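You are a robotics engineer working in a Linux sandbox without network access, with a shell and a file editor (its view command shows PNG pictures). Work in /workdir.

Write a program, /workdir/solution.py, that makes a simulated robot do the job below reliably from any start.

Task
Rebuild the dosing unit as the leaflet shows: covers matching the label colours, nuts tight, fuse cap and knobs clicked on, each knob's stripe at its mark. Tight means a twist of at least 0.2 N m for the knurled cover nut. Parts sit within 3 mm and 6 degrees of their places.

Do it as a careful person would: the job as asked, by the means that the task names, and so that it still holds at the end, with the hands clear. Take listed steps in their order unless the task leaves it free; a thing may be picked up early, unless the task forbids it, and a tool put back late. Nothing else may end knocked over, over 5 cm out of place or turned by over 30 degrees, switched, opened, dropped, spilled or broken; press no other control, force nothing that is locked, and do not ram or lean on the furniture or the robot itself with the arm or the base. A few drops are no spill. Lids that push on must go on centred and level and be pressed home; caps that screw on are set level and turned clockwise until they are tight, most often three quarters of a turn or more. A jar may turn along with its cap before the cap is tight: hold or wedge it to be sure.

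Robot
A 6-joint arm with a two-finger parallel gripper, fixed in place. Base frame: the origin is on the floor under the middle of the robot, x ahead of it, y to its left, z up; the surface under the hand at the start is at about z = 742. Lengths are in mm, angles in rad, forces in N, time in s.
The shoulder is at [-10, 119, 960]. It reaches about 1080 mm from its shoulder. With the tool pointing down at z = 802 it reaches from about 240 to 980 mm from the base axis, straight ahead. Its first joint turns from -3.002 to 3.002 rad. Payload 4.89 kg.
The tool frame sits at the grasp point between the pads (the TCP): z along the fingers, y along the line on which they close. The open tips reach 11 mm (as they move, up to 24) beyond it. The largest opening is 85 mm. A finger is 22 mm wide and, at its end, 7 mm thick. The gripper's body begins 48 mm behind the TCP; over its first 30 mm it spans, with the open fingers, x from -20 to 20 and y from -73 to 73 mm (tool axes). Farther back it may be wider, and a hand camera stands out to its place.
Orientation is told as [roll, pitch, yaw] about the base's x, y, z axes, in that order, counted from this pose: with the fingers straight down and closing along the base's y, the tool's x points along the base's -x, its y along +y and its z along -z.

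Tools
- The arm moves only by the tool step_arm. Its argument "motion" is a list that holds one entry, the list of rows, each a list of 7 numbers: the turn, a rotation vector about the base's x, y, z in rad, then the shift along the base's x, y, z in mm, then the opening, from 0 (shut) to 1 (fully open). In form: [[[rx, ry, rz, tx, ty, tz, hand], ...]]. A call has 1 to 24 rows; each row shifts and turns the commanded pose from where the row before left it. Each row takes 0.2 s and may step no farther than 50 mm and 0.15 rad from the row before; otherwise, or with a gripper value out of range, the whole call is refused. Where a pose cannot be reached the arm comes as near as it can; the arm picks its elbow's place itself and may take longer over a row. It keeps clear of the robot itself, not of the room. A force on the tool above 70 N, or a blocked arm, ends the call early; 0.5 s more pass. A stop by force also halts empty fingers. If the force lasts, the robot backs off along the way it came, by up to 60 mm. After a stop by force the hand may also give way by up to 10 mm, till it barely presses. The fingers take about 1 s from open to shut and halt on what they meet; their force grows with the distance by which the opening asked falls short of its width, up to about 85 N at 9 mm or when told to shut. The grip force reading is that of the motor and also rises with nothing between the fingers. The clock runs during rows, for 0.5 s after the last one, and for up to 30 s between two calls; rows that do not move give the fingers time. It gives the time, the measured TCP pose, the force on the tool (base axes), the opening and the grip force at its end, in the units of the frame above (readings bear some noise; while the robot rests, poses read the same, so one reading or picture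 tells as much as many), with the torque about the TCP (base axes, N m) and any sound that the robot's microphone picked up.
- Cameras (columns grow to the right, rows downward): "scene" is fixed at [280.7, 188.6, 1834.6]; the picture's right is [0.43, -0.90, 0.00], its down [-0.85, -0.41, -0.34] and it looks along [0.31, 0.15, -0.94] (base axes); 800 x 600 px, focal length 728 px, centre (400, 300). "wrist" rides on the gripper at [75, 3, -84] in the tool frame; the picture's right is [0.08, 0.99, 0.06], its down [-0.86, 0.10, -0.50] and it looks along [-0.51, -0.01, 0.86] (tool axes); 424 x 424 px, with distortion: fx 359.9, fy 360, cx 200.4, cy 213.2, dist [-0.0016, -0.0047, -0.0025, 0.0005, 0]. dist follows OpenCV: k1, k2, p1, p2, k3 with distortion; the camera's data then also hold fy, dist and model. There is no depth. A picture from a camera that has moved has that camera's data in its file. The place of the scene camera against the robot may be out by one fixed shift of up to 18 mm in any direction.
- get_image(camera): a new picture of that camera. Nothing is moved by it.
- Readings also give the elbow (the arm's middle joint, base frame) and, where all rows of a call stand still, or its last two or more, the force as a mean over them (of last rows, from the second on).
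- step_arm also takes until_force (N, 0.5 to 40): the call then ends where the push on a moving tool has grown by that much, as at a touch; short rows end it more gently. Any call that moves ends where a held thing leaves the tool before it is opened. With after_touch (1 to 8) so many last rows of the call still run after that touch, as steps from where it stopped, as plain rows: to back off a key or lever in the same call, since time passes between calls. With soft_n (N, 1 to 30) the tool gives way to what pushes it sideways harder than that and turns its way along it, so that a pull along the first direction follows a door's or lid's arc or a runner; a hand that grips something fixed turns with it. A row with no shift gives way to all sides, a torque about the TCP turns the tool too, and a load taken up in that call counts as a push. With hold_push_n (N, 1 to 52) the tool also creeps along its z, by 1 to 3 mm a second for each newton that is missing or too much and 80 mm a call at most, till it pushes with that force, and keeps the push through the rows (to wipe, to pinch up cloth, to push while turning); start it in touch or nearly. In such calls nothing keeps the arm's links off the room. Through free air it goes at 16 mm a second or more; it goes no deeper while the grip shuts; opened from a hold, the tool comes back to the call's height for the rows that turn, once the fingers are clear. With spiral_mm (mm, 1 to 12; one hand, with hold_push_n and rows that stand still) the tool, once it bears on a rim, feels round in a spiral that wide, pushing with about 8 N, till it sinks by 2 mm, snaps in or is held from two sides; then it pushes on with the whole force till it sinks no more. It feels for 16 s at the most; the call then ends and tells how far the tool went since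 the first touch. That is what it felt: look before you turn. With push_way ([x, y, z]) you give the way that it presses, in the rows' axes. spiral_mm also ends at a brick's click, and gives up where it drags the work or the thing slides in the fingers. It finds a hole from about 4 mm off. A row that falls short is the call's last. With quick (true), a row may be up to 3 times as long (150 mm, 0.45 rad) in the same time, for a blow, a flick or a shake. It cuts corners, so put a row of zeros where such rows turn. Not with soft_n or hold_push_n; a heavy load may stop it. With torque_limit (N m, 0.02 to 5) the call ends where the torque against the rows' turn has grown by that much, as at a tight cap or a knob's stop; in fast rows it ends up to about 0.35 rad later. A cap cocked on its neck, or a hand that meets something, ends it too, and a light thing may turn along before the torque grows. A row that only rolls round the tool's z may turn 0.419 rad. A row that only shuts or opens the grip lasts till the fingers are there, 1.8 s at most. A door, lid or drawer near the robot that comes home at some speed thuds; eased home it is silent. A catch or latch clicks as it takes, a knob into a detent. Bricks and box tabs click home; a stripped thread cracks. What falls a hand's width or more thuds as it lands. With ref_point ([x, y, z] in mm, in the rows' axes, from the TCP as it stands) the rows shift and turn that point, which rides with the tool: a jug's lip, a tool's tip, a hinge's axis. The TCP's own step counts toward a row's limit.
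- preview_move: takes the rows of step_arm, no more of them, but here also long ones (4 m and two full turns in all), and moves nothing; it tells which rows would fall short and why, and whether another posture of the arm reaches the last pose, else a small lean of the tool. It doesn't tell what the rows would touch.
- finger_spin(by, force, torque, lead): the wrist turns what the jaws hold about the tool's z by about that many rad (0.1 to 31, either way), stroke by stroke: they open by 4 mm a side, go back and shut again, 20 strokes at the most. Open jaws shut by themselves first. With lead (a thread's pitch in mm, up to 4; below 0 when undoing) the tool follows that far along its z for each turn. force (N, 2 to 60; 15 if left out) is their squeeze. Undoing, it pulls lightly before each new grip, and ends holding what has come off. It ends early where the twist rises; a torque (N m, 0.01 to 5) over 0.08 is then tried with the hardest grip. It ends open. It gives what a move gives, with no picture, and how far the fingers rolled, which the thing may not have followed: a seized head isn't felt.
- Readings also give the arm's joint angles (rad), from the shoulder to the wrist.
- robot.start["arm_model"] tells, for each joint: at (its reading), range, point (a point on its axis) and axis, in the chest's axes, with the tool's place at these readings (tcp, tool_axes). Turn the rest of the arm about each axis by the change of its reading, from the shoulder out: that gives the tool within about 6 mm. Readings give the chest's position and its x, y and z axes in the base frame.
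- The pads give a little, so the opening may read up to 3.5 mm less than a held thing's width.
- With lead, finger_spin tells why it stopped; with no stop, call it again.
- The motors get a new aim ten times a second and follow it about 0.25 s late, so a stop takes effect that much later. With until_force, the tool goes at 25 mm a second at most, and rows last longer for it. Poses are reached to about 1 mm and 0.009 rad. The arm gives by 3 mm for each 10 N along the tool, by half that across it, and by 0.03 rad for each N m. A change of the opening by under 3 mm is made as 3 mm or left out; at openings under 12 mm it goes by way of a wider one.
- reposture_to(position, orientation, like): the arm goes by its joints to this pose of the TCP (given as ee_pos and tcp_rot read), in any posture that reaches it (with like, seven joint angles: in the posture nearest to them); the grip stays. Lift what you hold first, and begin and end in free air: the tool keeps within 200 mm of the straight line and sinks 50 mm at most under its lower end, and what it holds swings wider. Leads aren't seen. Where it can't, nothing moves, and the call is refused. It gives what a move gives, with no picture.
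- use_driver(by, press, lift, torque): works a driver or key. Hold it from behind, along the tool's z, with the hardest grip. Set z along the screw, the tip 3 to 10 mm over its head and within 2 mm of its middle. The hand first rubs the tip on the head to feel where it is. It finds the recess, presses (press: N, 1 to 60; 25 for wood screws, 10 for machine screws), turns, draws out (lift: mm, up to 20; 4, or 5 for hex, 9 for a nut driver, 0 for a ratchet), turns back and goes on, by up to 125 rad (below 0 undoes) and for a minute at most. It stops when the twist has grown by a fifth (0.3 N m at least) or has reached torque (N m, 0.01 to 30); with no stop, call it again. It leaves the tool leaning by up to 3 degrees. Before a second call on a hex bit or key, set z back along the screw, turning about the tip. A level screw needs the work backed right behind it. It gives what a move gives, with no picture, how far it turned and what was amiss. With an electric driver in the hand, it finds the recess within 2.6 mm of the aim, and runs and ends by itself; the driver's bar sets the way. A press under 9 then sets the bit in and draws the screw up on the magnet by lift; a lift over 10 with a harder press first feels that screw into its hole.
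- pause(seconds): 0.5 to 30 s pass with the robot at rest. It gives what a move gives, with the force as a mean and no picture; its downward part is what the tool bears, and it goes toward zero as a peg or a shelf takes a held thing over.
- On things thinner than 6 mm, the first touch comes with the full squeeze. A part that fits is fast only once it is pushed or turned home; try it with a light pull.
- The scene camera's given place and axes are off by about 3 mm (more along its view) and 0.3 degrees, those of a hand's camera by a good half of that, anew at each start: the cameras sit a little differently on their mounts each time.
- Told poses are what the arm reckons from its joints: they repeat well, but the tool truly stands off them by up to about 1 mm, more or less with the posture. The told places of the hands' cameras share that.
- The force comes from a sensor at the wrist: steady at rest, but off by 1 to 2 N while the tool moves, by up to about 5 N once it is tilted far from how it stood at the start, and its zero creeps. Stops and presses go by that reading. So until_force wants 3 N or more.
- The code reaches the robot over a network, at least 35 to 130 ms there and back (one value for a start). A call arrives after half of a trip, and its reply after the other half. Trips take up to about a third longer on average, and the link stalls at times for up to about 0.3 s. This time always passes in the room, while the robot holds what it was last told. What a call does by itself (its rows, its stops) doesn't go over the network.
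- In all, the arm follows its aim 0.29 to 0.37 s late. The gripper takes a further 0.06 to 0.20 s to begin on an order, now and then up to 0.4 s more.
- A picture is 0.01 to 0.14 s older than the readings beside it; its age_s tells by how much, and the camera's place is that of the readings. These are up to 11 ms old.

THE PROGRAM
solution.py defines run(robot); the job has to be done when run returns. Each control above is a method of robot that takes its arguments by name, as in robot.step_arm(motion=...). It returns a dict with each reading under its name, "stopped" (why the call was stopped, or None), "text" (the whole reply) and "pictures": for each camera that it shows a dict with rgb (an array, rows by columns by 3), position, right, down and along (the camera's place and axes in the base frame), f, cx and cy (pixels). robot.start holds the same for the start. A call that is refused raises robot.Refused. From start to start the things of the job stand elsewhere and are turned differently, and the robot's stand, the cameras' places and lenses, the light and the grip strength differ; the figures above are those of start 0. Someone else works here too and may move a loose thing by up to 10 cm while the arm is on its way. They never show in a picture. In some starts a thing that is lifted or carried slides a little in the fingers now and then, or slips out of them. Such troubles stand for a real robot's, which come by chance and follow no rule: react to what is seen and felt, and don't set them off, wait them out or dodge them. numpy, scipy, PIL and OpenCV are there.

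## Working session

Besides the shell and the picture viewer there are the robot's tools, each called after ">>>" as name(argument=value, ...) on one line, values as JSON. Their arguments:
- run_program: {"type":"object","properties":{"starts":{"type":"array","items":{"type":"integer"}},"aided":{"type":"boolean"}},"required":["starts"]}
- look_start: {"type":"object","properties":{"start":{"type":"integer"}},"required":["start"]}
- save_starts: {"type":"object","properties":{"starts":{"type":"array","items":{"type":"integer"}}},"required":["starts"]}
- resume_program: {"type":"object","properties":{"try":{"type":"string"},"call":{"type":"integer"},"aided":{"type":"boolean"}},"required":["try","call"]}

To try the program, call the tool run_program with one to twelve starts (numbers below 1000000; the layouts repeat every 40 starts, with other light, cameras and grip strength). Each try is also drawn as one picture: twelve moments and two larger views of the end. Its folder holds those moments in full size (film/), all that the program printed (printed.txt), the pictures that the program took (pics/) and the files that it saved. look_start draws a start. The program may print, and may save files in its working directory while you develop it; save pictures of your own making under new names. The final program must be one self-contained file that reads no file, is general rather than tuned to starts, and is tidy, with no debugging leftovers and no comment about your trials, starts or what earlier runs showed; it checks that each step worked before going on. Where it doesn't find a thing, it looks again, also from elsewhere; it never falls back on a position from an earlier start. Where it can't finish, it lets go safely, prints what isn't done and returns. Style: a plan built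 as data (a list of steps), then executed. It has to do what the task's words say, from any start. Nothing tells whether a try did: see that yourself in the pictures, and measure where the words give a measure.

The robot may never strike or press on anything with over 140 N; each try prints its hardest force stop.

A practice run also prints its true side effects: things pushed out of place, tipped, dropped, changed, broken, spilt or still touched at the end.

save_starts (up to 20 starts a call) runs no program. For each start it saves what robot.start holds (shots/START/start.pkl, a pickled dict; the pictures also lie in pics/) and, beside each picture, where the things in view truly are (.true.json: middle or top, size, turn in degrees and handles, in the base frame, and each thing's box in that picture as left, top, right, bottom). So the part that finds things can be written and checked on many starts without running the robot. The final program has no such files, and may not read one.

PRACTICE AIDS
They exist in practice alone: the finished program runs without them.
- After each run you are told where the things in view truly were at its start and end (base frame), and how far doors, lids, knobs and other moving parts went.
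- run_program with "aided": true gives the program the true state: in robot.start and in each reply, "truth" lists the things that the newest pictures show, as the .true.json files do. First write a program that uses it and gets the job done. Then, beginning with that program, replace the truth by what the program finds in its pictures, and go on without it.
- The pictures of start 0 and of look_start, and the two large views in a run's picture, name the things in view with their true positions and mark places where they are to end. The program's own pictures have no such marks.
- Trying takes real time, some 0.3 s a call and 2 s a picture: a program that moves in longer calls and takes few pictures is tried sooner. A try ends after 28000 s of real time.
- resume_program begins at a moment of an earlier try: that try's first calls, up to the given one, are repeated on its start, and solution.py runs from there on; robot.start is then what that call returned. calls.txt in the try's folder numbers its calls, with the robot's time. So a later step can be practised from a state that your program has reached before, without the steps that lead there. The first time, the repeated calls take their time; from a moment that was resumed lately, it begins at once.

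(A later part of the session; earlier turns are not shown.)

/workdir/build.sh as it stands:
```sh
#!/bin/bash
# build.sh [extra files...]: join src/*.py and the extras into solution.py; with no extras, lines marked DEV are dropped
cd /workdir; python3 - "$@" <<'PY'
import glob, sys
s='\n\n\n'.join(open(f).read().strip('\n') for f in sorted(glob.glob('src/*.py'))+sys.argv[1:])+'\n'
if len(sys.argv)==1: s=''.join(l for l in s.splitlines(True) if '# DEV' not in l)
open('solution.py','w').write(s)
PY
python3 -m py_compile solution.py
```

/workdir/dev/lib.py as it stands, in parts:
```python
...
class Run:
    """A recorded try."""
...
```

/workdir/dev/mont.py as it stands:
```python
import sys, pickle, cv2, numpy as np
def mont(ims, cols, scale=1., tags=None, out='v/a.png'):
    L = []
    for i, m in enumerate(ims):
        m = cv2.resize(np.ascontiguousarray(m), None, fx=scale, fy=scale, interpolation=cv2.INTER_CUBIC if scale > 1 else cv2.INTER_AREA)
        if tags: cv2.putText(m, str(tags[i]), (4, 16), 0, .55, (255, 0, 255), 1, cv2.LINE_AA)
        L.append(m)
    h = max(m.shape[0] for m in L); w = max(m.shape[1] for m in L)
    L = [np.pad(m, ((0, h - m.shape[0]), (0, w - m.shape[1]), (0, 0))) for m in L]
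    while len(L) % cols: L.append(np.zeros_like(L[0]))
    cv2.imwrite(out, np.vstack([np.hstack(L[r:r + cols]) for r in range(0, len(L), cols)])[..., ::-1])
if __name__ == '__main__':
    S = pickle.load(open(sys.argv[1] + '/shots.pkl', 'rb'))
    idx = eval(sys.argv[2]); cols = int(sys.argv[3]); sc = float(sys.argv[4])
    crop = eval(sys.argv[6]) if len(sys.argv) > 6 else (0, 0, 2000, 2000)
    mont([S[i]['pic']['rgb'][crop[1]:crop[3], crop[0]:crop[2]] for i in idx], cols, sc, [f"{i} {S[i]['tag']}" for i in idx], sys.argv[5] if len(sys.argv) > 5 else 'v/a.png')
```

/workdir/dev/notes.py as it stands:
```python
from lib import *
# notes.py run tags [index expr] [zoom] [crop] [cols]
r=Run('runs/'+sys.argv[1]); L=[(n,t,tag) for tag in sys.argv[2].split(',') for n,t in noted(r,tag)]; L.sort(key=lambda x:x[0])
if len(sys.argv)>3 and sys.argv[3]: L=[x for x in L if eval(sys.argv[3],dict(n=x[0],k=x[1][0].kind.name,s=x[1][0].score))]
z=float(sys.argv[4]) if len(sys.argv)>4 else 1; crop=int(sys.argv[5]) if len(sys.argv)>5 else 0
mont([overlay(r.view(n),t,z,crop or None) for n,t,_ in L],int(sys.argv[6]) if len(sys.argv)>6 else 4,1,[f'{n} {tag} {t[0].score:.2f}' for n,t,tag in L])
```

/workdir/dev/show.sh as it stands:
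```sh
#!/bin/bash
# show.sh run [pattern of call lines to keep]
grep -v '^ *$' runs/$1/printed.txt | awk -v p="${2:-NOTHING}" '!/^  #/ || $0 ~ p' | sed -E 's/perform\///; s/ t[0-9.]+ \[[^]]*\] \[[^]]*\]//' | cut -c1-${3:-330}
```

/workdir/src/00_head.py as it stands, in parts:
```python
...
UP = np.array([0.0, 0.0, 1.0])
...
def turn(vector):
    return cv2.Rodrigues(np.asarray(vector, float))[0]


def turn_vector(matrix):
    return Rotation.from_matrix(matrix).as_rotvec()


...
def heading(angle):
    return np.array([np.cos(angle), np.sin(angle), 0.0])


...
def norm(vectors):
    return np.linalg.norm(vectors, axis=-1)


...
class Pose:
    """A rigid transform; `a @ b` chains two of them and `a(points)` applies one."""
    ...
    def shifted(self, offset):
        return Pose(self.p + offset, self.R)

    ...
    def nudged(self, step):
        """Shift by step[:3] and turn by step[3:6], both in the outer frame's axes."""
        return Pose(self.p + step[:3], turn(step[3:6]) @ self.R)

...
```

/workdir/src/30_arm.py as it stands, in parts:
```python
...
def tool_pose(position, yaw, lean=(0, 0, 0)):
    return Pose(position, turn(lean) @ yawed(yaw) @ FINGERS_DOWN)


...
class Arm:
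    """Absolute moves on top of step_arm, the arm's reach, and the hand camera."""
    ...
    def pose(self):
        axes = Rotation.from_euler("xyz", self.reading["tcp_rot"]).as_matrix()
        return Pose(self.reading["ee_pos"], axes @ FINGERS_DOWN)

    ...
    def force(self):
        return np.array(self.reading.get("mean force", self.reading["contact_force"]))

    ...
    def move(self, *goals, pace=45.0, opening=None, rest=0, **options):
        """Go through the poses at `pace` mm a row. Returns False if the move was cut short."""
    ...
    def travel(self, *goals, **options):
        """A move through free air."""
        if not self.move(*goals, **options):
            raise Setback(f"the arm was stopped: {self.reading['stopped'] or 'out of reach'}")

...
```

```bash
cd /workdir; for d in runs/009_*; do echo "$d: $(grep -E 'SETBACK|FAILED|LOST|SLID|^real' $d/printed.txt | uniq -c | tr -s ' ' | tr '\n' ';' | cut -c1-420)"; done; dev/show.sh 009_start1000 'insert.*(hold|until)|click|heard' 200 | sed -n '/===== fuse cap/,$p' | head -40
```

```text
runs/009_start1000:  1 SETBACK the fingers missed the nut; 1 SETBACK the fuse cap did not click on; 1 SLID; 3 SETBACK the fuse cap did not click on; 1 FAILED it failed four times; 1 real 2872 cpu 124;
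runs/009_start1001:  1 SETBACK the fingers missed the hub; 1 SETBACK the nut did not come tight; 3 SETBACK the nut did not go in; 1 FAILED it failed four times; 1 real 2300 cpu 132;
runs/009_start1002:  1 SETBACK the tube is no longer where it was; 4 SETBACK the tube is out of reach; 1 FAILED it failed four times; 1 real 283 cpu 82;
runs/009_start1003:  2 SETBACK the hub is no longer where it was; 4 SETBACK the arm was stopped: out of reach; 1 FAILED it failed four times; 1 real 532 cpu 152;
runs/009_start1004:  1 SETBACK the fingers missed the tube; 1 SETBACK the fingers met something beside the tube; 1 SETBACK the hub did not go in; 1 SLID; 1 SETBACK the arm was stopped: stopped in row 9: the held thing left the tool; the commanded pose is now the measured one; 1 LOST at [ 415.54 350.8 1057.91]; 2 SETBACK the seat could not be made out; 1 FAILED it failed four times; 1 real 542 cpu 108;
runs/009_start1005:  2 SLID; 4 SETBACK the fuse did not go in; 1 FAILED it failed four times; 1 real 2510 cpu 119;
runs/009_start1015:  1 SLID; 4 SETBACK no tube could be confirmed; 1 FAILED it failed four times; 1 real 1032 cpu 484;
runs/009_start1037:  1 SLID; 4 SETBACK the hub did not go in; 1 FAILED it failed four times; 1 real 384 cpu 55;
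===== fuse cap [ 48.  -58.   13.5]
locate fuse cap 0.75 [809.47 -53.74 746.16] [(0.77, array([809.06, -54.31, 746.16]))]
grasp 36.0 lean 0.0 gaps [50.0, 50.0, 12.8]
pregrasp 0.73 [0.31 0.26 0.  ] -0.3
held 0.77 [ 0.43 -0.27 -0.  ] [0. 0. 0.]
held 0.9 [ 0.27 -0.26 -0.22] [-0.   -0.86  0.  ]
unit 0.69 [-0.21  0.1   0.  ] 0.01
  #344 insert 3 {'until_force': 6} F[0.1, -0.4, 0.7] Mz0.01 w26.7/46.9 
aim error [ 0.51 -0.21 -0.13]
  #345 insert 17 {'until_force': 6} F[0.7, -1.0, 1.1] Mz0.03 w26.7/46.8 {'stopped in row 16': 'TOUCH'}
touch at [-0.19  0.09  1.27]
  #346 click 8 {'hold_push_n': 25} F[-6.1, -3.5, 25.9] Mz0.03 w26.7/46.6 
  #347 click 8 {'hold_push_n': 40} F[-2.4, -1.5, 34.7] Mz0.03 w26.7/46.5 
  #348 click 8 {'hold_push_n': 52} F[-2.6, -3.3, 50.5] Mz-0.22 w26.4/46.1 
  #349 click 8 {'hold_push_n': 52} F[-3.4, -3.7, 51.7] Mz-0.26 w26.4/47.1 
SETBACK the fuse cap did not click on
held 0.18 [-1.46 -0.16 -0.  ] [0. 0. 0.]
held 0.33 [1.82 0.13 6.07] [-0.   -5.76  0.  ]
SLID
unit 0.26 [-1.09 -1.26  0.  ] 0.45
unit (0.7637307377078995, array([562.24, 345.82, 800.4 ]), 0.9706095789554134)
held 0.36 [-0.17  0.57  0.  ] [0. 0. 0.]
held 0.44 [0.24 0.54 1.23] [-0.    1.97  0.  ]
unit 0.68 [0.01 0.18 0.  ] 0.01
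  #361 insert 3 {'until_force': 6} F[0.7, 0.0, 0.5] Mz0.01 w26.4/47.1 
aim error [ 0.61 -0.94  0.25]
  #362 insert 17 {'until_force': 6} F[0.4, 0.1, -0.1] Mz0.02 w26.4/46.7 
touch at [-0.69  0.36 -6.15]
  #363 click 8 {'hold_push_n': 25} F[-0.4, -3.6, 25.6] Mz-0.06 w26.4/47.5 
  #364 click 8 {'hold_push_n': 40} F[-4.2, -5.4, 40.7] Mz-0.1 w26.4/46.4 
  #365 click 8 {'hold_push_n': 52} F[-3.5, -3.4, 52.9] Mz-0.2 w26.4/47.1 
  #366 click 8 {'hold_push_n': 52} F[-3.5, -3.4, 52.5] Mz-0.16 w26.4/46.8 
SETBACK the fuse cap did not click on
held 0.43 [-0.04  0.25 -0.  ] [0. 0. 0.]
held 0.46 [1.02 0.11 4.33] [-0.    6.08  0.  ]
unit 0.68 [-1.33 -1.61  0.  ] -1.22
  #373 insert 4 {'until_force': 6} F[0.3, 0.3, 0.5] Mz0.02 w26.4/46.7 
aim error [-0.16  0.12 -0.43]
  #374 insert 17 {'until_force': 6} F[0.1, -0.2, 0.7] Mz0.02 w26.4/46.3 
touch at [-0.06  0.22 -5.63]
```

```bash
cd /workdir && cat > dev/tr.py <<'E'
from lib import *
# tr.py run first last name-fragments
r=Run('runs/'+sys.argv[1]); p=None; keys=sys.argv[4].split(',')
for e in r.log[int(sys.argv[2]):int(sys.argv[3])+1]:
    R=e['reply']
    if 'ee_pos' not in R: continue
    p=R['ee_pos']; T=[min([t for t in R['truth'] if k in t['name']],key=lambda t:norm(np.subtract(t['centre'],p)),default=None) for k in keys]
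    print(e['n'],e['who'][-1][:7],*[f'{k[:5]}{v}' for k,v in e['kw'].items() if k!='motion'],*p,'r',*np.degrees(R['tcp_rot']).round(1),'F',*np.round(R['contact_force']).astype(int),'w',R['width'],R.get('heard',''),'STOP' if R['stopped'] else '','|',*[' '.join(str(int(x)) for x in t['centre']+[t['yaw'],t['tilt']])+' |' for t in T if t])
E
python3 dev/tr.py 009_start1000 344 353 unit,cap;  python3 dev/tr.py 009_start1000 362 368 unit,cap; grep -ho 'w[0-9.]*/[0-9.]*' runs/009_start1001/printed.txt | cut -d/ -f2 | sort -n | tail -1; for d in runs/009_*; do grep -ho 'w[0-9.]*/[0-9.]*' $d/printed.txt | cut -d/ -f2 | sort -n | tail -1; done | tr '\n' ' '
```

```text
344 insert until6 637.4 367.9 882.8 r 0.3 -0.1 18.0 F 0 0 1 w 26.7   | 569 346 787 68 0 |
345 insert until6 636.7 368.2 851.2 r 0.5 0.3 18.0 F 1 -1 1 w 26.7  STOP | 569 346 787 68 0 |
346 click hold_25 637.0 368.2 851.0 r 0.5 0.0 18.0 F -6 -4 26 w 26.7   | 569 346 787 68 0 |
347 click hold_40 638.6 368.9 841.5 r 0.5 -0.5 18.0 F -2 -2 35 w 26.7   | 569 346 787 68 0 |
348 click hold_52 638.8 368.8 835.2 r 0.4 -0.6 17.5 F -3 -3 50 w 26.4   | 569 346 787 68 0 |
349 click hold_52 638.9 368.7 835.2 r 0.4 -0.6 17.5 F -3 -4 52 w 26.4   | 569 346 787 68 0 |
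350 ease_of 638.9 368.7 835.2 r 0.4 -0.6 17.4 F 7 0 12 w 26.4   | 569 346 787 68 0 |
351 ease_of 637.9 368.7 835.5 r 0.3 -0.4 17.6 F 7 2 5 w 26.4   | 568 346 787 68 0 |
352 ease_of 637.4 368.7 835.6 r 0.2 -0.3 17.6 F 6 2 1 w 26.4   | 568 345 787 68 0 |
353 grip 637.4 368.7 835.6 r 0.2 -0.3 17.6 F 6 2 0 w 26.4   | 568 345 787 68 0 |
362 insert until6 636.9 370.4 849.9 r 0.6 6.4 19.0 F 0 0 0 w 26.4   | 564 345 787 68 0 |
363 click hold_25 636.2 369.4 836.2 r 0.3 5.4 18.8 F 0 -4 26 w 26.4   | 564 345 787 68 0 |
364 click hold_40 636.2 369.3 835.9 r 0.4 5.4 18.7 F -4 -5 41 w 26.4   | 564 345 787 68 0 |
365 click hold_52 636.2 369.3 835.5 r 0.7 5.3 18.6 F -4 -3 53 w 26.4   | 564 345 787 68 0 |
366 click hold_52 636.2 369.3 835.5 r 0.7 5.3 18.6 F -4 -3 52 w 26.4   | 564 345 787 68 0 |
367 ease_of 636.3 369.4 835.5 r 0.7 5.4 18.5 F 6 0 12 w 26.4   | 564 345 787 68 0 |
368 ease_of 635.4 369.5 835.5 r 0.6 5.5 18.6 F 6 1 3 w 26.4   | 564 345 787 68 0 |
67.5
47.7 67.5 78.2 93.2 48.4 50.6 72.9 87.4 
```

```bash
cd /workdir && dev/show.sh 009_start1001 'screw' 170 | tac | sed '/===== nut/q' | tac | head -24; dev/show.sh 009_start1005 'insert' 150 | sed -n '/===== fuse/,$p' | head -26
```

```text
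===== nut [56.16 53.   21.  ]
locate nut 0.91 [525.8  636.28 737.17] [(0.93, array([525.85, 636.19, 737.17]))]
grasp 35.7 lean 0.0 gaps [50.0, 9.3, 9.7]
pregrasp 0.87 [ 0.14 -0.21  0.  ] -0.1
held 0.85 [-0.24  0.35  0.  ] [0. 0. 0.]
held 0.86 [-0.69  0.32  0.39] [-0.   -0.69  0.  ]
unit 0.64 [0.1  0.02 0.  ] 0.08
aim error [-0.23 -0.4  -0.11]
touch at [ 0.47 -0.3   8.99]
  #337 screw finger_spin {'by': 26, 'force': 30, 'torque': 0.3, 'lead': 1.0} F[0.2, -0.1, 0.6] Mz0.0 w30.8/0.1 {'fingers rolled': '17.977', 'strokes': '7'}
spun [ 0.23  0.58 11.11]
  #338 screw finger_spin {'by': 26, 'force': 30, 'torque': 0.3, 'lead': 1.0} F[-0.1, 0.1, 0.7] Mz0.01 w0.0/53.3 {'fingers rolled': '11.624', 'strokes': '5'}
spun [ 0.2   0.19 13.41]
  #339 screw 4  F[0.1, 0.0, 0.0] Mz0.0 w0.0/54.2 
SETBACK the nut did not come tight
locate nut 0.94 [557.34 719.83 737.17] [(0.94, array([557.16, 719.74, 737.17]))]
grasp 35.7 lean 0.0 gaps [50.0, 10.3, 9.7]
pregrasp 0.86 [ 0.31 -0.07  0.  ] -0.5
held 0.84 [-0.24  0.23 -0.  ] [0. 0. 0.]
held 0.87 [-0.47  0.23  0.11] [-0.   -0.82  0.  ]
unit 0.61 [ 0.04 -0.1   0.  ] -0.01
aim error [ 0.16  0.34 -0.05]
touch at [ 0.26  0.04 14.55]
spiral to [ 0.56 -3.36 14.35]
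===== fuse [ 48. -58.   0.]
locate fuse 0.83 [495.23   6.89 735.2 ] [(0.69, array([495.03,   6.7 , 735.2 ]))]
grasp 36.0 lean 0.0 gaps [50.0, 50.0, 43.0]
pregrasp 0.79 [-0.31  0.04  0.  ] 0.3
held 0.69 [-1.04 -0.17  0.  ] [0. 0. 0.]
held 0.69 [-2.82 -0.22  3.79] [0.   3.07 0.  ]
unit 0.62 [-0.03 -0.06  0.  ] 0.03
  #322 insert 3 {'until_force': 6} F[0.5, 0.1, 0.6] Mz0.03 w10.4/50.2 
aim error [ 0.09 -0.63  0.19]
  #323 insert 16 {'until_force': 6} F[1.1, 0.1, 0.2] Mz0.05 w10.4/49.7 {'stopped in row 8': 'TOUCH'}
touch at [ 0.69  0.77 22.29]
  #324 insert 8 {'hold_push_n': 12, 'spiral_mm': 3} F[1.5, -0.7, 0.5] Mz0.02 w10.4/49.5 {'the tool went since the first touch': '[0.5, 2.7, -5.1]', 's
spiral to [ 0.89  3.07 17.29]
SETBACK the fuse did not go in
held 0.69 [-0.07  0.17 -0.  ] [0. 0. 0.]
held 0.71 [1.64 0.07 0.4 ] [0.   3.77 0.  ]
unit 0.61 [-0.17 -0.12  0.  ] 0.01
  #330 insert 4 {'until_force': 6} F[0.7, 0.0, 0.3] Mz0.03 w10.4/49.9 
aim error [-0.6   0.17  0.  ]
  #331 insert 16 {'until_force': 6} F[0.8, 0.2, 0.6] Mz0.04 w10.4/49.7 {'stopped in row 7': 'TOUCH'}
touch at [ 0.9   0.17 22.3 ]
  #332 insert 8 {'hold_push_n': 12, 'spiral_mm': 3} F[-6.1, 3.5, 8.3] Mz0.03 w10.4/49.1 {'the tool went since the first touch': '[2.2, 1.5, -5.7]'}
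spiral to [ 2.9   1.47 16.6 ]
SETBACK the fuse did not go in
held 0.62 [-0.89 -0.38  0.  ] [0. 0. 0.]
held 0.73 [ 2.55 -0.19 -0.76] [0.   5.08 0.  ]
```

```bash
cd /workdir && python3 dev/tr.py 009_start1005 316 333 unit,fuse; python3 dev/tr.py 009_start1001 335 339 nut; grep -h -A1 "finger_spin" runs/009_start1001/printed.txt | sed -E 's/.*\} t([0-9.]+) \[[^]]*\] /\1 /' | grep -v '^--' | paste - - | cut -c1-230 | head -12; python3 dev/notes.py 009_start1005 pregrasp,hover "k=='fuse'" 2 100 4
```

```text
317 pick 494.5 6.9 814.7 r -0.1 0.1 -20.0 F 1 0 1 w 20.1   | 486 407 779 89 0 | 495 6 755 81 0 |
318 pick until8 495.0 6.8 786.9 r 0.3 0.0 -19.6 F 1 0 0 w 20.1   | 486 407 779 89 0 | 495 6 755 81 0 |
319 grip 495.0 6.8 786.9 r 0.3 0.0 -19.6 F 0 0 0 w 10.4   | 486 407 779 89 0 | 495 7 755 81 1 |
320 fly 545.2 456.9 882.9 r 0.4 0.0 25.4 F 0 0 1 w 10.4   | 486 407 779 89 0 | 545 457 852 126 1 |
322 insert until6 544.2 455.1 876.0 r 0.3 0.0 25.4 F 0 0 1 w 10.4   | 486 407 779 89 0 | 544 455 845 126 1 |
323 insert until6 544.8 456.5 867.1 r -0.1 -0.3 25.4 F 1 0 0 w 10.4  STOP | 486 407 779 89 0 | 545 456 836 126 1 |
324 insert hold_12 spira3 545.0 458.8 862.1 r -1.3 0.5 25.4 F 2 -1 0 w 10.4  STOP | 486 407 779 89 0 | 545 458 832 129 4 |
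325 ease_of 545.1 458.7 862.1 r -1.3 0.4 25.4 F 1 -1 -9 w 10.4   | 486 407 779 89 0 | 545 458 832 129 4 |
326 grip 545.1 458.7 862.2 r -1.3 0.5 25.4 F 0 -1 -9 w 10.4   | 486 407 779 89 0 | 545 458 832 129 4 |
327 recover 545.4 459.3 905.1 r -1.2 0.4 25.4 F 0 0 0 w 10.4   | 486 407 779 89 0 | 545 458 874 126 4 |
328 fly 543.6 455.3 883.7 r 0.2 0.1 25.4 F 0 0 0 w 10.4   | 486 407 779 89 0 | 543 455 853 126 3 |
330 insert until6 543.3 455.5 875.6 r 0.1 0.1 25.4 F 1 0 0 w 10.4   | 486 407 779 89 0 | 543 455 845 126 3 |
331 insert until6 544.8 455.5 866.9 r 0.4 -0.4 25.4 F 1 0 1 w 10.4  STOP | 486 407 779 89 0 | 544 455 836 126 3 |
332 insert hold_12 spira3 546.8 456.8 861.2 r 0.6 0.5 24.6 F -6 4 8 w 10.4   | 486 407 779 89 0 | 546 457 831 127 5 |
333 ease_of 547.0 456.7 861.2 r 0.8 0.6 24.7 F -5 5 4 w 10.4   | 486 407 779 89 0 | 546 457 831 127 5 |
335 insert until6 555.8 336.3 854.5 r -0.2 -0.3 -0.7 F 0 0 0 w 20.5   | 555 337 833 24 0 |
336 insert until6 556.5 336.4 844.6 r 0.5 0.0 -0.7 F 0 0 1 w 20.5  STOP | 555 337 823 24 1 |
337 screw by26 force30 torqu0.3 lead1.0 555.5 336.3 843.7 r -0.7 -0.3 -130.7 F 0 0 1 w 30.8   | 554 337 817 74 0 |
338 screw by26 force30 torqu0.3 lead1.0 555.6 336.5 846.0 r -0.4 0.8 -71.0 F 0 0 1 w 0.0  STOP | 554 337 816 77 0 |
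339 screw 555.3 336.4 875.7 r -0.4 0.8 -71.0 F 0 0 0 w 0.0   | 554 337 816 77 0 |
653.7 [0.002, -0.002, -2.459] F[0.5, -0.5, 0.2] Mz0.0 w28.9/0.2 {'fingers rolled': '18.151', 'strokes': '7'}	spun [0.31 0.93 7.4 ]
718.3 [0.005, 0.0, -2.461] F[-0.2, -0.1, 0.4] Mz-0.01 w28.9/0.1 {'fingers rolled': '15.708', 'strokes': '6'}	spun [-0.14  0.73  6.1 ]
753.1 [0.002, -0.002, -1.543] F[-0.2, 0.0, 0.4] Mz-0.01 w28.9/0.1 {'fingers rolled': '2.478', 'strokes': '4'}	spun [0.09 0.75 6.  ]
846.8 [0.004, 0.0, -2.286] F[0.6, 0.0, 0.0] Mz-0.03 w29.7/0.1 {'fingers rolled': '17.977', 'strokes': '7'}	spun [0.24 1.01 7.3 ]
911.5 [0.002, 0.0, -2.295] F[0.4, -0.2, 0.4] Mz0.0 w28.9/0.0 {'fingers rolled': '15.708', 'strokes': '6'}	spun [0.32 0.48 4.4 ]
946.2 [-0.004, -0.002, 0.552] F[0.0, -0.1, 0.6] Mz0.01 w28.9/0.0 {'fingers rolled': '3.159', 'strokes': '4'}	spun [0.19 0.37 3.8 ]
1035.3 [-0.004, -0.003, -2.276] F[0.1, 0.0, 0.2] Mz0.0 w30.0/0.1 {'fingers rolled': '17.977', 'strokes': '7'}	spun [0.5  0.23 8.6 ]
1098.7 [-0.019, 0.004, -2.276] F[0.4, -0.1, 0.2] Mz0.0 w28.9/0.1 {'fingers rolled': '15.708', 'strokes': '6'}	spun [ 0.69 -0.2   7.81]
1124.9 [-0.007, 0.019, -1.345] F[0.8, -0.3, 0.0] Mz0.01 w28.9/0.1 {'fingers rolled': '2.496', 'strokes': '3'}	spun [ 0.75 -0.12  7.51]
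1216.0 [-0.007, 0.004, -2.201] F[0.5, -0.2, 0.4] Mz0.01 w28.9/0.0 {'fingers rolled': '17.802', 'strokes': '7'}	spun [0.38 0.89 7.1 ]
1280.5 [-0.009, 0.002, -2.205] F[0.5, -0.2, 0.3] Mz-0.01 w28.9/0.0 {'fingers rolled': '15.708', 'strokes': '6'}	spun [0.02 0.18 5.6 ]
1307.7 [-0.004, 0.007, -1.395] F[0.4, 0.3, 0.2] Mz0.01 w28.9/0.0 {'fingers rolled': '2.496', 'strokes': '3'}	spun [0.22 0.15 5.6 ]
```

View /workdir/v/a.png

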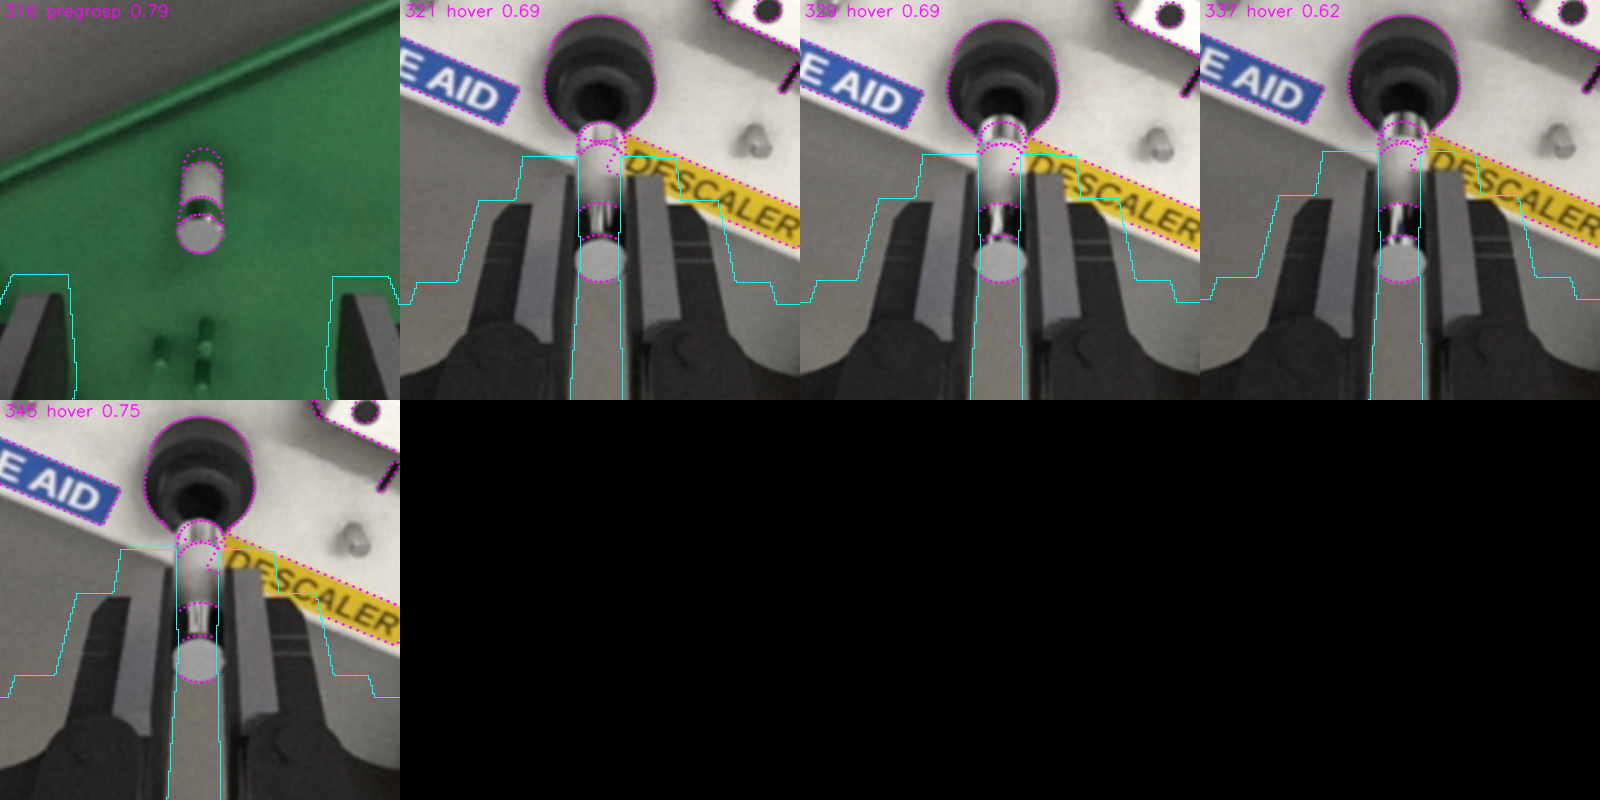

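```bash
cd /workdir && cat > dev/t.py <<'E'
from lib import *
def fk(model,chest,q):
    T=Pose(); J=[]
    for p,a,q0,qi in zip(model['point'],model['axis'],model['at'],q):
        p=np.array(p);a=np.array(a); J.append((T(p)+chest,T.R@a)); T=T@Pose(p,turn(a*(qi-q0)))@Pose(-p)
    tcp=T(model['tcp'])+chest
    return np.array([np.r_[np.cross(a,tcp-p),a] for p,a in J]).T
for d in ('009_start1005','009_start1001'):
  r=Run('runs/'+d); m=r.start['arm_model']; A=r.arm; cmd=A.pose; k=0
  for e in r.log[1:]:
    R=e['reply']
    if 'ee_pos' not in R: continue
    A.reading=R
    if e['call']!='step_arm' or R['stopped'] or 'hold_push_n' in e['kw']: break
    rows=np.array(e['kw']['motion'][0])
    for row in rows: cmd=cmd.nudged(np.r_[row[3:6],row[:3]])
    J=fk(m,np.array(R['chest position']),R['joint angles'])[:,[0,1,3,4,5,6]]
    err=np.r_[A.pose.p-cmd.p,turn_vector(A.pose.R@cmd.R.T)]
    mv=[x for x in rows if abs(x[:6]).max()>1e-5]
    k+=1
    if k>12: print(e['n'],err[:3],'dq',np.linalg.solve(J,err)*1e3,'last',(np.linalg.solve(J,np.r_[mv[-1][3:6],mv[-1][:3]])*1e3).round() if mv else '')
E
python3 dev/t.py
```

```text
25 [-3.19 -1.72 -2.62] dq [ 2.33 -4.69 14.3   8.66  0.42  3.37] last [  45.   86. -138.  -53.   -0.  -28.]
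27 [-3.65 -1.9  -2.75] dq [ -0.3  -37.91  82.86  48.43  -3.38  -0.76] last [ -31.  182. -358. -177.   -0.   14.]
29 [-2.59 -1.32 -2.47] dq [-3.35 -5.22 15.2   9.46 -2.71 -3.17] last [-53.  28. -48. -20.   0.   1.]
31 [-3.1  -0.89 -2.29] dq [ 0.61 -8.06 20.38 15.01  3.81  2.09] last [ 60.  19. -32. -12.   0.   1.]
33 [-3.35 -0.86 -2.08] dq [-0.5  -5.42 15.85 13.82  1.52 -2.64] last [-23. -40. 120.  80.  -2. -14.]
35 [-3.51 -0.98 -3.05] dq [-1.94 -1.46 14.92 16.11 -0.79  0.18] last [-0. 54. 18. 72. -0. -0.]
37 [-3.28 -1.06 -2.91] dq [-0.98 -0.37 12.54 13.46  1.69  1.97] last [ 1. 16.  2. 16.  2. -4.]
38 [-3.15 -1.24 -2.87] dq [-0.23  0.99 10.35 11.25  4.15  3.57] last [-0.  9.  2. 12. -0. -0.]
39 [-3.15 -1.24 -2.87] dq [-0.23  0.99 10.35 11.25  4.15  3.57] last 
40 [-3.35 -0.23 -3.37] dq [ 0.22  0.16  9.52  5.92 -3.52 -3.93] last [  17.    1.   -1.    0.    1. -117.]
41 [-2.75 -0.43 -2.95] dq [-0.54  0.79  7.66  4.67 -3.51 -4.7 ] last [ 0. 41. 23. 64.  0.  0.]
43 [-2.88  0.13 -2.5 ] dq [ 0.93 -0.97 10.95 12.2  -2.65 -2.01] last [-0.  6.  7. 16.  1.  7.]
25 [-0.26 -0.1  -1.61] dq [ 0.57 -0.28  4.29  2.31  1.78 -1.21] last [  34.  318. -636. -318.   -0.  -15.]
27 [ 0.13 -0.13 -0.78] dq [ 0.19 -0.12  2.59  3.77  1.34  1.26] last [ 43. -47.  77.  31.  -0.   4.]
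29 [ 0.66 -0.59 -0.75] dq [ -0.56   7.34 -13.1   -9.73   0.1   -2.35] last [ -37.  118. -226. -108.    0.   19.]
31 [ 0.85  0.15 -0.42] dq [ -1.1    7.92 -15.15  -9.48  -2.17   1.42] last [  48.  131. -259. -128.    0.   -3.]
33 [ 1.13 -0.1  -0.15] dq [ 0.72  3.44 -5.93 -3.97  2.84  1.86] last [-57.   7.   6.  13.   0.  -7.]
35 [ 1.   -0.28 -0.33] dq [ 0.36  1.66 -1.3   2.86  2.12 -1.07] last [-0. 39. 17. 57.  0.  0.]
37 [ 0.52 -0.21 -0.41] dq [-0.66  2.1  -3.39 -3.44 -1.1   4.02] last [ 0. 13.  2. 12.  0.  1.]
38 [ 0.73 -0.24 -0.78] dq [-0.95  1.77 -0.35  3.19 -1.84  0.84] last [ 0.  7.  2. 10.  1. -1.]
39 [ 0.73 -0.34 -0.68] dq [-0.42  1.64 -0.31  3.48  0.12  1.37] last 
40 [ 0.65  1.24 -0.14] dq [ 2.43  2.1  -2.7   1.8   3.43  2.42] last [-0. 33. 26. 59. -0. -0.]
41 [ 0.75  1.04 -0.04] dq [ 2.13  1.96 -2.74  1.63  3.43  2.12] last 
43 [ 0.64  0.47 -0.48] dq [ 1.69  3.93 -6.72 -5.89  4.17 -1.71] last [-1.  2.  4.  6. -2.  0.]
```

```bash
cd /workdir && cat > dev/e4.py <<'E'
def run(robot):
    arm = Arm(robot); rng = np.random.default_rng(0)
    home = tool_pose([550, 350, 930], 0.4); arm.travel(home, rest=2)
    def trial(tag, d, n, **kw):
        E = []
        for i in range(8):
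            v = d(i); p = arm.pose
            arm.move(p.shifted(v), pace=norm(v) / n + 1e-6, **kw)
            E.append(np.r_[arm.pose.p - p.p - v, turn_vector(arm.pose.R @ p.R.T) * 1e3])
        print('RES', tag, n, kw, np.sqrt(np.mean(np.square(E), 0)), np.array(E)[:, 0])
    for L in (0.3, 1, 3):
        trial(f'lat {L}', lambda i: L * heading(rng.uniform(0, 7)), 1, rest=1)
    for L, n in ((1, 1), (2, 1), (4, 1), (4, 8), (10, 1), (10, 20), (30, 3), (30, 20)):
        trial(f'vert {L}', lambda i: L * UP * (1 if i % 4 < 2 else -1), n, rest=1)
    trial('vert 10', lambda i: 10 * UP * (1 if i % 4 < 2 else -1), 5, until_force=6)
    trial('vert 10', lambda i: 10 * UP * (1 if i % 4 < 2 else -1), 5, soft_n=3)
    for i in range(3):
        p = arm.pose; arm.move(rest=3, hold_push_n=5); print('RES push', arm.pose.p - p.p, turn_vector(arm.pose.R @ p.R.T) * 1e3)
E
./build.sh dev/e4.py dev/wrap.py
```

```text
(no output)
```

>>> run_program(starts=[1005], aided=true)

```text
start 1005: the program ran to its end; ended at 210 s after 108 calls; force stops 0; side effects: none; picture: runs/010_start1005/film.png
truly, at the start (base frame, mm): white dosing unit middle [487.0, 408.0, 779.0], turned 89.0 degrees; cream squeeze tube middle [634.0, 792.0, 747.0], turned -159.0 degrees; orange roller hub middle [508.0, 628.0, 750.0], turned 156.0 degrees; red pump cover middle [503.0, 807.0, 747.0], turned 46.0 degrees; cream squeeze tube middle [730.0, 138.0, 747.0], turned 35.0 degrees; orange roller hub middle [385.0, 800.0, 750.0], turned -31.0 degrees; blue pump cover middle [634.0, 681.0, 747.0], turned 89.0 degrees; cream squeeze tube middle [639.0, 164.0, 747.0], turned -72.0 degrees; orange roller hub middle [743.0, 44.0, 750.0], turned 15.0 degrees; yellow pump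 cover middle [500.0, 709.0, 747.0], turned -1.0 degrees; ceramic fuse middle [495.0, 6.0, 755.0], turned 81.0 degrees; knurled cover nut middle [401.0, 750.0, 743.0], turned -91.0 degrees; knurled cover nut middle [415.0, 711.0, 743.0], turned 80.0 degrees; black speed knob middle [667.0, 88.0, 744.0], turned 132.0 degrees; knurled cover nut middle [424.0, 653.0, 743.0], turned 81.0 degrees; knurled cover nut middle [548.0, 157.0, 743.0], turned -160.0 degrees
truly, at the end (base frame, mm): white dosing unit middle [487.0, 408.0, 779.0], turned 89.0 degrees; cream squeeze tube middle [634.0, 792.0, 747.0], turned -159.0 degrees; orange roller hub middle [508.0, 628.0, 750.0], turned 156.0 degrees; red pump cover middle [503.0, 807.0, 747.0], turned 46.0 degrees; cream squeeze tube middle [730.0, 138.0, 747.0], turned 35.0 degrees; orange roller hub middle [385.0, 800.0, 750.0], turned -31.0 degrees; blue pump cover middle [634.0, 681.0, 747.0], turned 89.0 degrees; orange roller hub middle [743.0, 44.0, 750.0], turned 15.0 degrees; yellow pump cover middle [500.0, 709.0, 747.0], turned -1.0 degrees; ceramic fuse middle [495.0, 6.0, 755.0], turned 81.0 degrees; knurled cover nut middle [401.0, 750.0, 743.0], turned -91.0 degrees; knurled cover nut middle [415.0, 711.0, 743.0], turned 80.0 degrees; knurled cover nut middle [424.0, 653.0, 743.0], turned 81.0 degrees; knurled cover nut middle [531.0, 46.0, 743.0], turned 102.0 degrees; grey fuse cap middle [758.0, -29.0, 751.0], turned -33.0 degrees; green drain tray middle [644.0, 78.0, 740.0], turned -85.0 degrees
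```

```bash
cd /workdir && grep RES runs/010_start1005/printed.txt
```

```text
RES lat 0.3 1 {'rest': 1} [0.29 0.27 0.12 0.   0.   0.  ] [ 0.18  0.09 -0.29 -0.3  -0.25  0.6   0.13 -0.12]
RES lat 1 1 {'rest': 1} [0.21 0.52 0.11 0.   0.   0.  ] [-0.01 -0.47  0.06  0.    0.24 -0.07  0.22  0.17]
RES lat 3 1 {'rest': 1} [0.49 0.41 0.14 0.   0.   0.  ] [-0.81  0.19  0.21 -0.35  0.26 -0.33  0.55 -0.76]
RES vert 1 1 {'rest': 1} [0.15 0.1  0.26 0.   0.   0.  ] [ 0.2  0.   0.  -0.3  0.   0.1  0.  -0.2]
RES vert 2 1 {'rest': 1} [0.39 0.3  0.18 0.   0.   0.  ] [ 0.3  0.  -0.4  0.2  0.1  0.9  0.  -0.3]
RES vert 4 1 {'rest': 1} [0.12 0.15 0.21 0.   0.   0.  ] [ 0.2 -0.2  0.1  0.   0.  -0.1 -0.1  0. ]
RES vert 4 8 {'rest': 1} [0.2  0.25 0.57 0.   0.   0.  ] [ 0.1 -0.2  0.2 -0.1 -0.1 -0.1  0.2 -0.4]
RES vert 10 1 {'rest': 1} [0.18 0.14 0.49 0.   0.   0.  ] [-0.1 -0.1  0.4 -0.1  0.   0.   0.2 -0.2]
RES vert 10 20 {'rest': 1} [0.16 0.26 0.4  0.   0.   0.  ] [ 0.   0.1  0.3 -0.2 -0.2  0.1 -0.1  0. ]
RES vert 30 3 {'rest': 1} [0.39 0.18 0.42 0.   0.   0.  ] [ 0.1 -0.4  0.8 -0.3 -0.2 -0.3  0.3 -0.3]
RES vert 30 20 {'rest': 1} [0.42 0.33 0.17 0.   0.   0.  ] [ 0.6 -0.2  0.2 -0.3  0.6 -0.1  0.1 -0.7]
RES vert 10 5 {'until_force': 6} [0.2  0.23 0.4  0.   0.   0.  ] [ 0.1  0.3 -0.3  0.   0.1  0.1  0.1 -0.3]
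RES vert 10 5 {'soft_n': 3} [0.21 0.48 0.39 0.   0.   0.  ] [ 0.2 -0.3  0.4  0.   0.1  0.1  0.1 -0.2]
RES push [ 0.3  0.  -5. ] [0. 0. 0.]
RES push [ 0.   0.1 -3.9] [0. 0. 0.]
RES push [-0.3  0.  -6. ] [0. 0. 0.]
```

```bash
cd /workdir && dev/show.sh 009_start1037 'XX' 150 | tac | sed '/===== hub/q' | tac | head -16; n=$(tac runs/009_start1037/printed.txt | sed '/===== hub/q' | tac | grep -m1 insert | sed -E 's/ *#([0-9]+).*/\1/'); python3 dev/tr.py 009_start1037 $((n-4)) $((n+6)) unit,hub;  dev/show.sh 009_start1004 'XX' 150 | sed -n '/===== hub/,$p' | grep -v -E '^(grasp|aim)' | sed -n '10,60p'
```

```text
===== hub [ 0. 30.  0.]
locate hub 0.79 [530.46 605.37 749.81] [(0.67, array([530.56, 605.33, 749.81]))]
grasp 35.5 lean 0.0 gaps [50.0, 16.1, 15.1]
pregrasp 0.57 [ 0.22 -0.13  0.  ] 41.7
held 0.62 [ 0.17 -0.06 -0.  ] [0. 0. 0.]
held 0.71 [-0.37 -0.03  1.37] [0.   0.61 0.  ]
unit 0.68 [-0.2   0.04  0.  ] -0.14
aim error [-0.32 -0.12 -0.02]
touch at [ 0.68  0.08 10.98]
spiral to [-0.22 -1.42  9.68]
twisted to [ 0.08 -0.72 10.28]
twisted to [ 0.28 -0.62  7.38]
twisted to [ 0.18 -0.52  5.88]
twisted to [ 0.28 -0.52  4.78]
SETBACK the hub did not go in
held 0.57 [0.6  0.07 0.  ] [0. 0. 0.]
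102 pick until8 530.9 605.7 790.5 r 0.0 -0.2 141.7 F 0 0 1 w 20.4   | 485 348 790 164 0 | 531 606 763 81 0 |
103 grip 530.8 605.8 790.5 r 0.0 0.3 141.7 F 1 0 2 w 11.3   | 485 348 790 164 0 | 531 606 763 81 0 |
104 fly 476.7 317.0 871.9 r -0.4 0.1 47.8 F 1 0 0 w 11.3   | 485 348 790 164 0 | 477 317 843 -9 0 |
106 insert until6 476.2 318.9 863.4 r 0.1 0.1 47.8 F 0 0 1 w 11.3   | 485 348 790 164 0 | 476 319 835 -9 0 |
107 insert until6 477.2 319.1 854.4 r 0.1 0.7 48.3 F 0 0 2 w 11.3  STOP | 485 348 790 164 0 | 477 319 826 -8 0 |
108 insert hold_12 spira3 476.3 317.6 853.1 r 0.8 -0.2 47.3 F 0 0 1 w 11.3  STOP | 485 347 790 164 0 | 477 318 825 -9 1 |
109 insert hold_5 torqu0.2 476.6 318.3 853.7 r 0.0 0.6 59.3 F -1 -1 4 w 11.3   | 485 347 790 164 0 | 477 318 825 3 0 |
110 insert hold_5 torqu0.2 476.8 318.4 850.8 r 0.0 0.6 36.6 F -2 -2 1 w 11.3   | 485 347 790 164 0 | 477 319 822 -20 0 |
111 insert hold_5 torqu0.2 476.7 318.5 849.3 r 0.1 0.5 47.2 F 0 1 1 w 11.3  STOP | 485 347 790 164 0 | 476 318 821 -14 0 |
112 insert hold_5 torqu0.2 476.8 318.5 848.2 r 0.0 0.4 36.9 F 0 0 1 w 11.3  STOP | 485 347 790 164 0 | 476 318 820 -19 0 |
locate hub 0.76 [514.86 586.25 752.86] [(0.74, array([515.02, 586.29, 752.86]))]
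pregrasp 0.66 [ 0.14 -0.08  0.  ] -15.8
held 0.71 [-0.11 -0.33  0.  ] [0. 0. 0.]
held 0.73 [ 0.48 -0.34 -0.31] [-0.    1.15  0.  ]
unit 0.54 [-0.15  0.14  0.  ] -0.15
touch at [ 0.43 -0.05  0.27]
check 0.73 [ 0.   -0.28  0.  ] -1.2
===== hub [96. 30.  0.]
locate hub 0.58 [393.59 796.27 752.86] [(0.68, array([393.41, 796.5 , 752.86]))]
pregrasp 0.57 [0.26 0.08 0.  ] 38.6
held 0.53 [ 1.38 -0.35  0.  ] [0. 0. 0.]
held 0.63 [-0.36 -0.18  3.88] [0.   0.25 0.  ]
unit 0.5 [-0.21  0.69  0.  ] 0.05
unit (0.7176397778102839, array([457.23, 397.29, 812.03]), 1.052782489548319)
held 0.55 [0.35 0.27 0.  ] [0. 0. 0.]
held 0.65 [0.18 0.41 1.98] [ 0.    2.04 -0.  ]
unit 0.51 [-0.56 -0.21  0.  ] -0.13
touch at [-0.42 -0.61  4.12]
spiral to [-1.42 -1.01  3.12]
twisted to [-2.32  0.29  2.92]
twisted to [-1.32  0.49  2.82]
twisted to [-1.12  0.89  2.82]
twisted to [-0.82  0.99  2.82]
SETBACK the hub did not go in
held 0.57 [1.44 0.29 0.  ] [0. 0. 0.]
held 0.7 [0.33 0.42 3.12] [ 0.    0.91 -0.  ]
unit 0.47 [-1.28  1.71  0.  ] 0.6
unit (0.6961129368866766, array([455.67, 398.01, 812.03]), 1.052782489548319)
held 0.37 [ 0.91 -0.16 -0.  ] [0. 0. 0.]
held 0.67 [0.53 0.38 5.46] [0.   2.75 0.  ]
SLID
unit 0.46 [ 0.16 -0.11  0.  ] 0.0
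SETBACK the arm was stopped: stopped in row 9: the held thing left the tool; the commanded pose is now the measured one
LOST at [ 415.54  350.8  1057.91]
locate hub 1.0 [415.54 350.8  748.86] []
locate hub 0.53 [522.35 104.12 752.86] [(0.75, array([522.03, 105.02, 752.86]))]
pregrasp 0.84 [-0.36 -0.35  0.  ] 16.6
held 0.68 [-0.58 -0.31  0.  ] [0. 0. 0.]
held 0.74 [ 0.33 -0.47 -0.75] [0.   1.46 0.  ]
unit 0.5 [0.21 0.02 0.  ] 0.11
unit (0.6987339994425162, array([456.  , 397.81, 812.03]), 1.052782489548319)
held 0.66 [0.67 0.42 0.  ] [0. 0. 0.]
held 0.74 [ 1.54  0.27 -0.57] [0.   1.66 0.  ]
unit 0.49 [-0.26  0.36  0.  ] 0.13
unit (0.7078197160170522, array([455.93, 398.09, 812.03]), 1.052782489548319)
held 0.65 [0.3  0.01 0.  ] [0. 0. 0.]
held 0.74 [ 1.13 -0.12 -0.36] [ 0.    1.75 -0.  ]
unit 0.49 [-0.01 -0.13  0.  ] 0.13
unit (0.7007579779201184, array([456.07, 397.8 , 812.03]), 1.052782489548319)
SETBACK the seat could not be made out
held 0.64 [0.46 0.36 0.  ] [0. 0. 0.]
```

```bash
cd /workdir && n=$(sed -n '/===== hub .96/,$p' runs/009_start1004/printed.txt | grep -m1 insert | sed -E 's/ *#([0-9]+).*/\1/'); python3 dev/tr.py 009_start1004 $((n-9)) $((n+22)) hub | cut -c1-120; python3 dev/notes.py 009_start1004 hover "k=='hub' and n<$n+14 and n>$n-8" 1.8 0 2
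```

```text
142 pick 394.2 796.7 823.0 r 0.2 0.0 88.3 F 0 0 1 w 22.1   | 393 797 767 -127 0 |
143 pick until8 393.4 796.7 795.6 r -0.2 -0.3 88.7 F 0 0 0 w 22.1   | 393 797 767 -127 0 |
144 grip 393.4 796.7 795.7 r -0.2 -0.3 88.7 F 0 0 1 w 12.4   | 393 797 767 -128 0 |
145 fly 559.8 424.9 882.2 r -0.1 -0.2 37.7 F 0 0 1 w 12.4   | 560 425 851 -177 0 |
147 fly 417.1 351.4 1105.4 r -0.1 0.0 45.1 F 0 0 0 w 12.4   | 417 352 1074 -169 0 |
149 fly 560.1 427.0 882.0 r -0.1 0.1 38.0 F 1 0 0 w 12.4   | 560 427 851 -177 0 |
151 insert until6 559.1 426.2 874.7 r 0.0 -0.4 38.0 F 0 0 0 w 12.4   | 559 427 843 -176 0 |
152 insert until6 558.9 425.8 858.7 r -0.6 0.1 37.4 F 0 0 -2 w 12.4  STOP | 559 426 827 -177 1 |
153 insert hold_12 spira3 557.9 425.4 857.7 r -0.8 -0.5 37.0 F 5 -4 9 w 12.4   | 558 426 826 -178 1 |
154 insert hold_5 torqu0.2 557.0 426.7 857.5 r -0.4 -0.2 40.7 F 0 0 0 w 12.4  STOP | 557 427 826 179 0 |
155 insert hold_5 torqu0.2 558.0 426.9 857.4 r -0.2 -0.1 31.5 F 1 0 2 w 12.4  STOP | 557 427 826 177 0 |
156 insert hold_5 torqu0.2 558.2 427.3 857.4 r 0.0 -0.2 41.3 F 0 1 1 w 12.4  STOP | 557 427 826 178 0 |
157 insert hold_5 torqu0.2 558.5 427.4 857.4 r 0.0 -0.1 33.8 F 1 0 0 w 12.4  STOP | 557 427 826 177 0 |
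158 grip 558.5 427.6 857.4 r 0.0 -0.2 33.9 F 0 0 0 w 12.4   | 557 427 826 177 0 |
159 recover 558.2 427.3 897.3 r 0.0 -0.2 33.9 F 0 0 -1 w 12.4   | 557 427 866 177 0 |
160 fly 559.7 426.2 882.6 r 0.0 -0.3 37.7 F 0 0 0 w 12.4   | 559 426 851 -179 0 |
162 fly 417.2 352.9 1104.9 r 0.0 0.2 45.2 F 1 0 -1 w 12.4   | 416 352 1071 -169 1 |
164 fly 559.2 429.2 882.3 r -0.3 0.1 38.5 F 0 0 0 w 12.4   | 558 429 848 -176 1 |
166 fly 416.5 352.8 1105.0 r -0.1 -0.1 44.7 F 1 0 0 w 0.0 thud, thud STOP | 457 430 826 177 0 |
167 grip 416.8 352.8 1105.2 r -0.1 -0.1 44.7 F 0 0 0 w 0.0   | 457 430 826 177 0 |
168 recover 416.7 352.8 1145.2 r -0.1 -0.1 44.7 F 0 0 -1 w 0.0   | 457 430 826 177 0 |
169 fly 414.2 348.3 900.9 r -0.1 -0.1 44.7 F -1 -1 0 w 85.1   | 457 430 826 177 0 |
171 fly 389.0 318.7 1009.1 r -0.1 -0.1 44.7 F 0 0 0 w 85.1   | 356 432 826 -1 0 |
173 fly 495.4 -169.5 975.5 r 0.4 0.1 -21.0 F 0 1 0 w 85.1   | 522 105 767 -39 0 |
```

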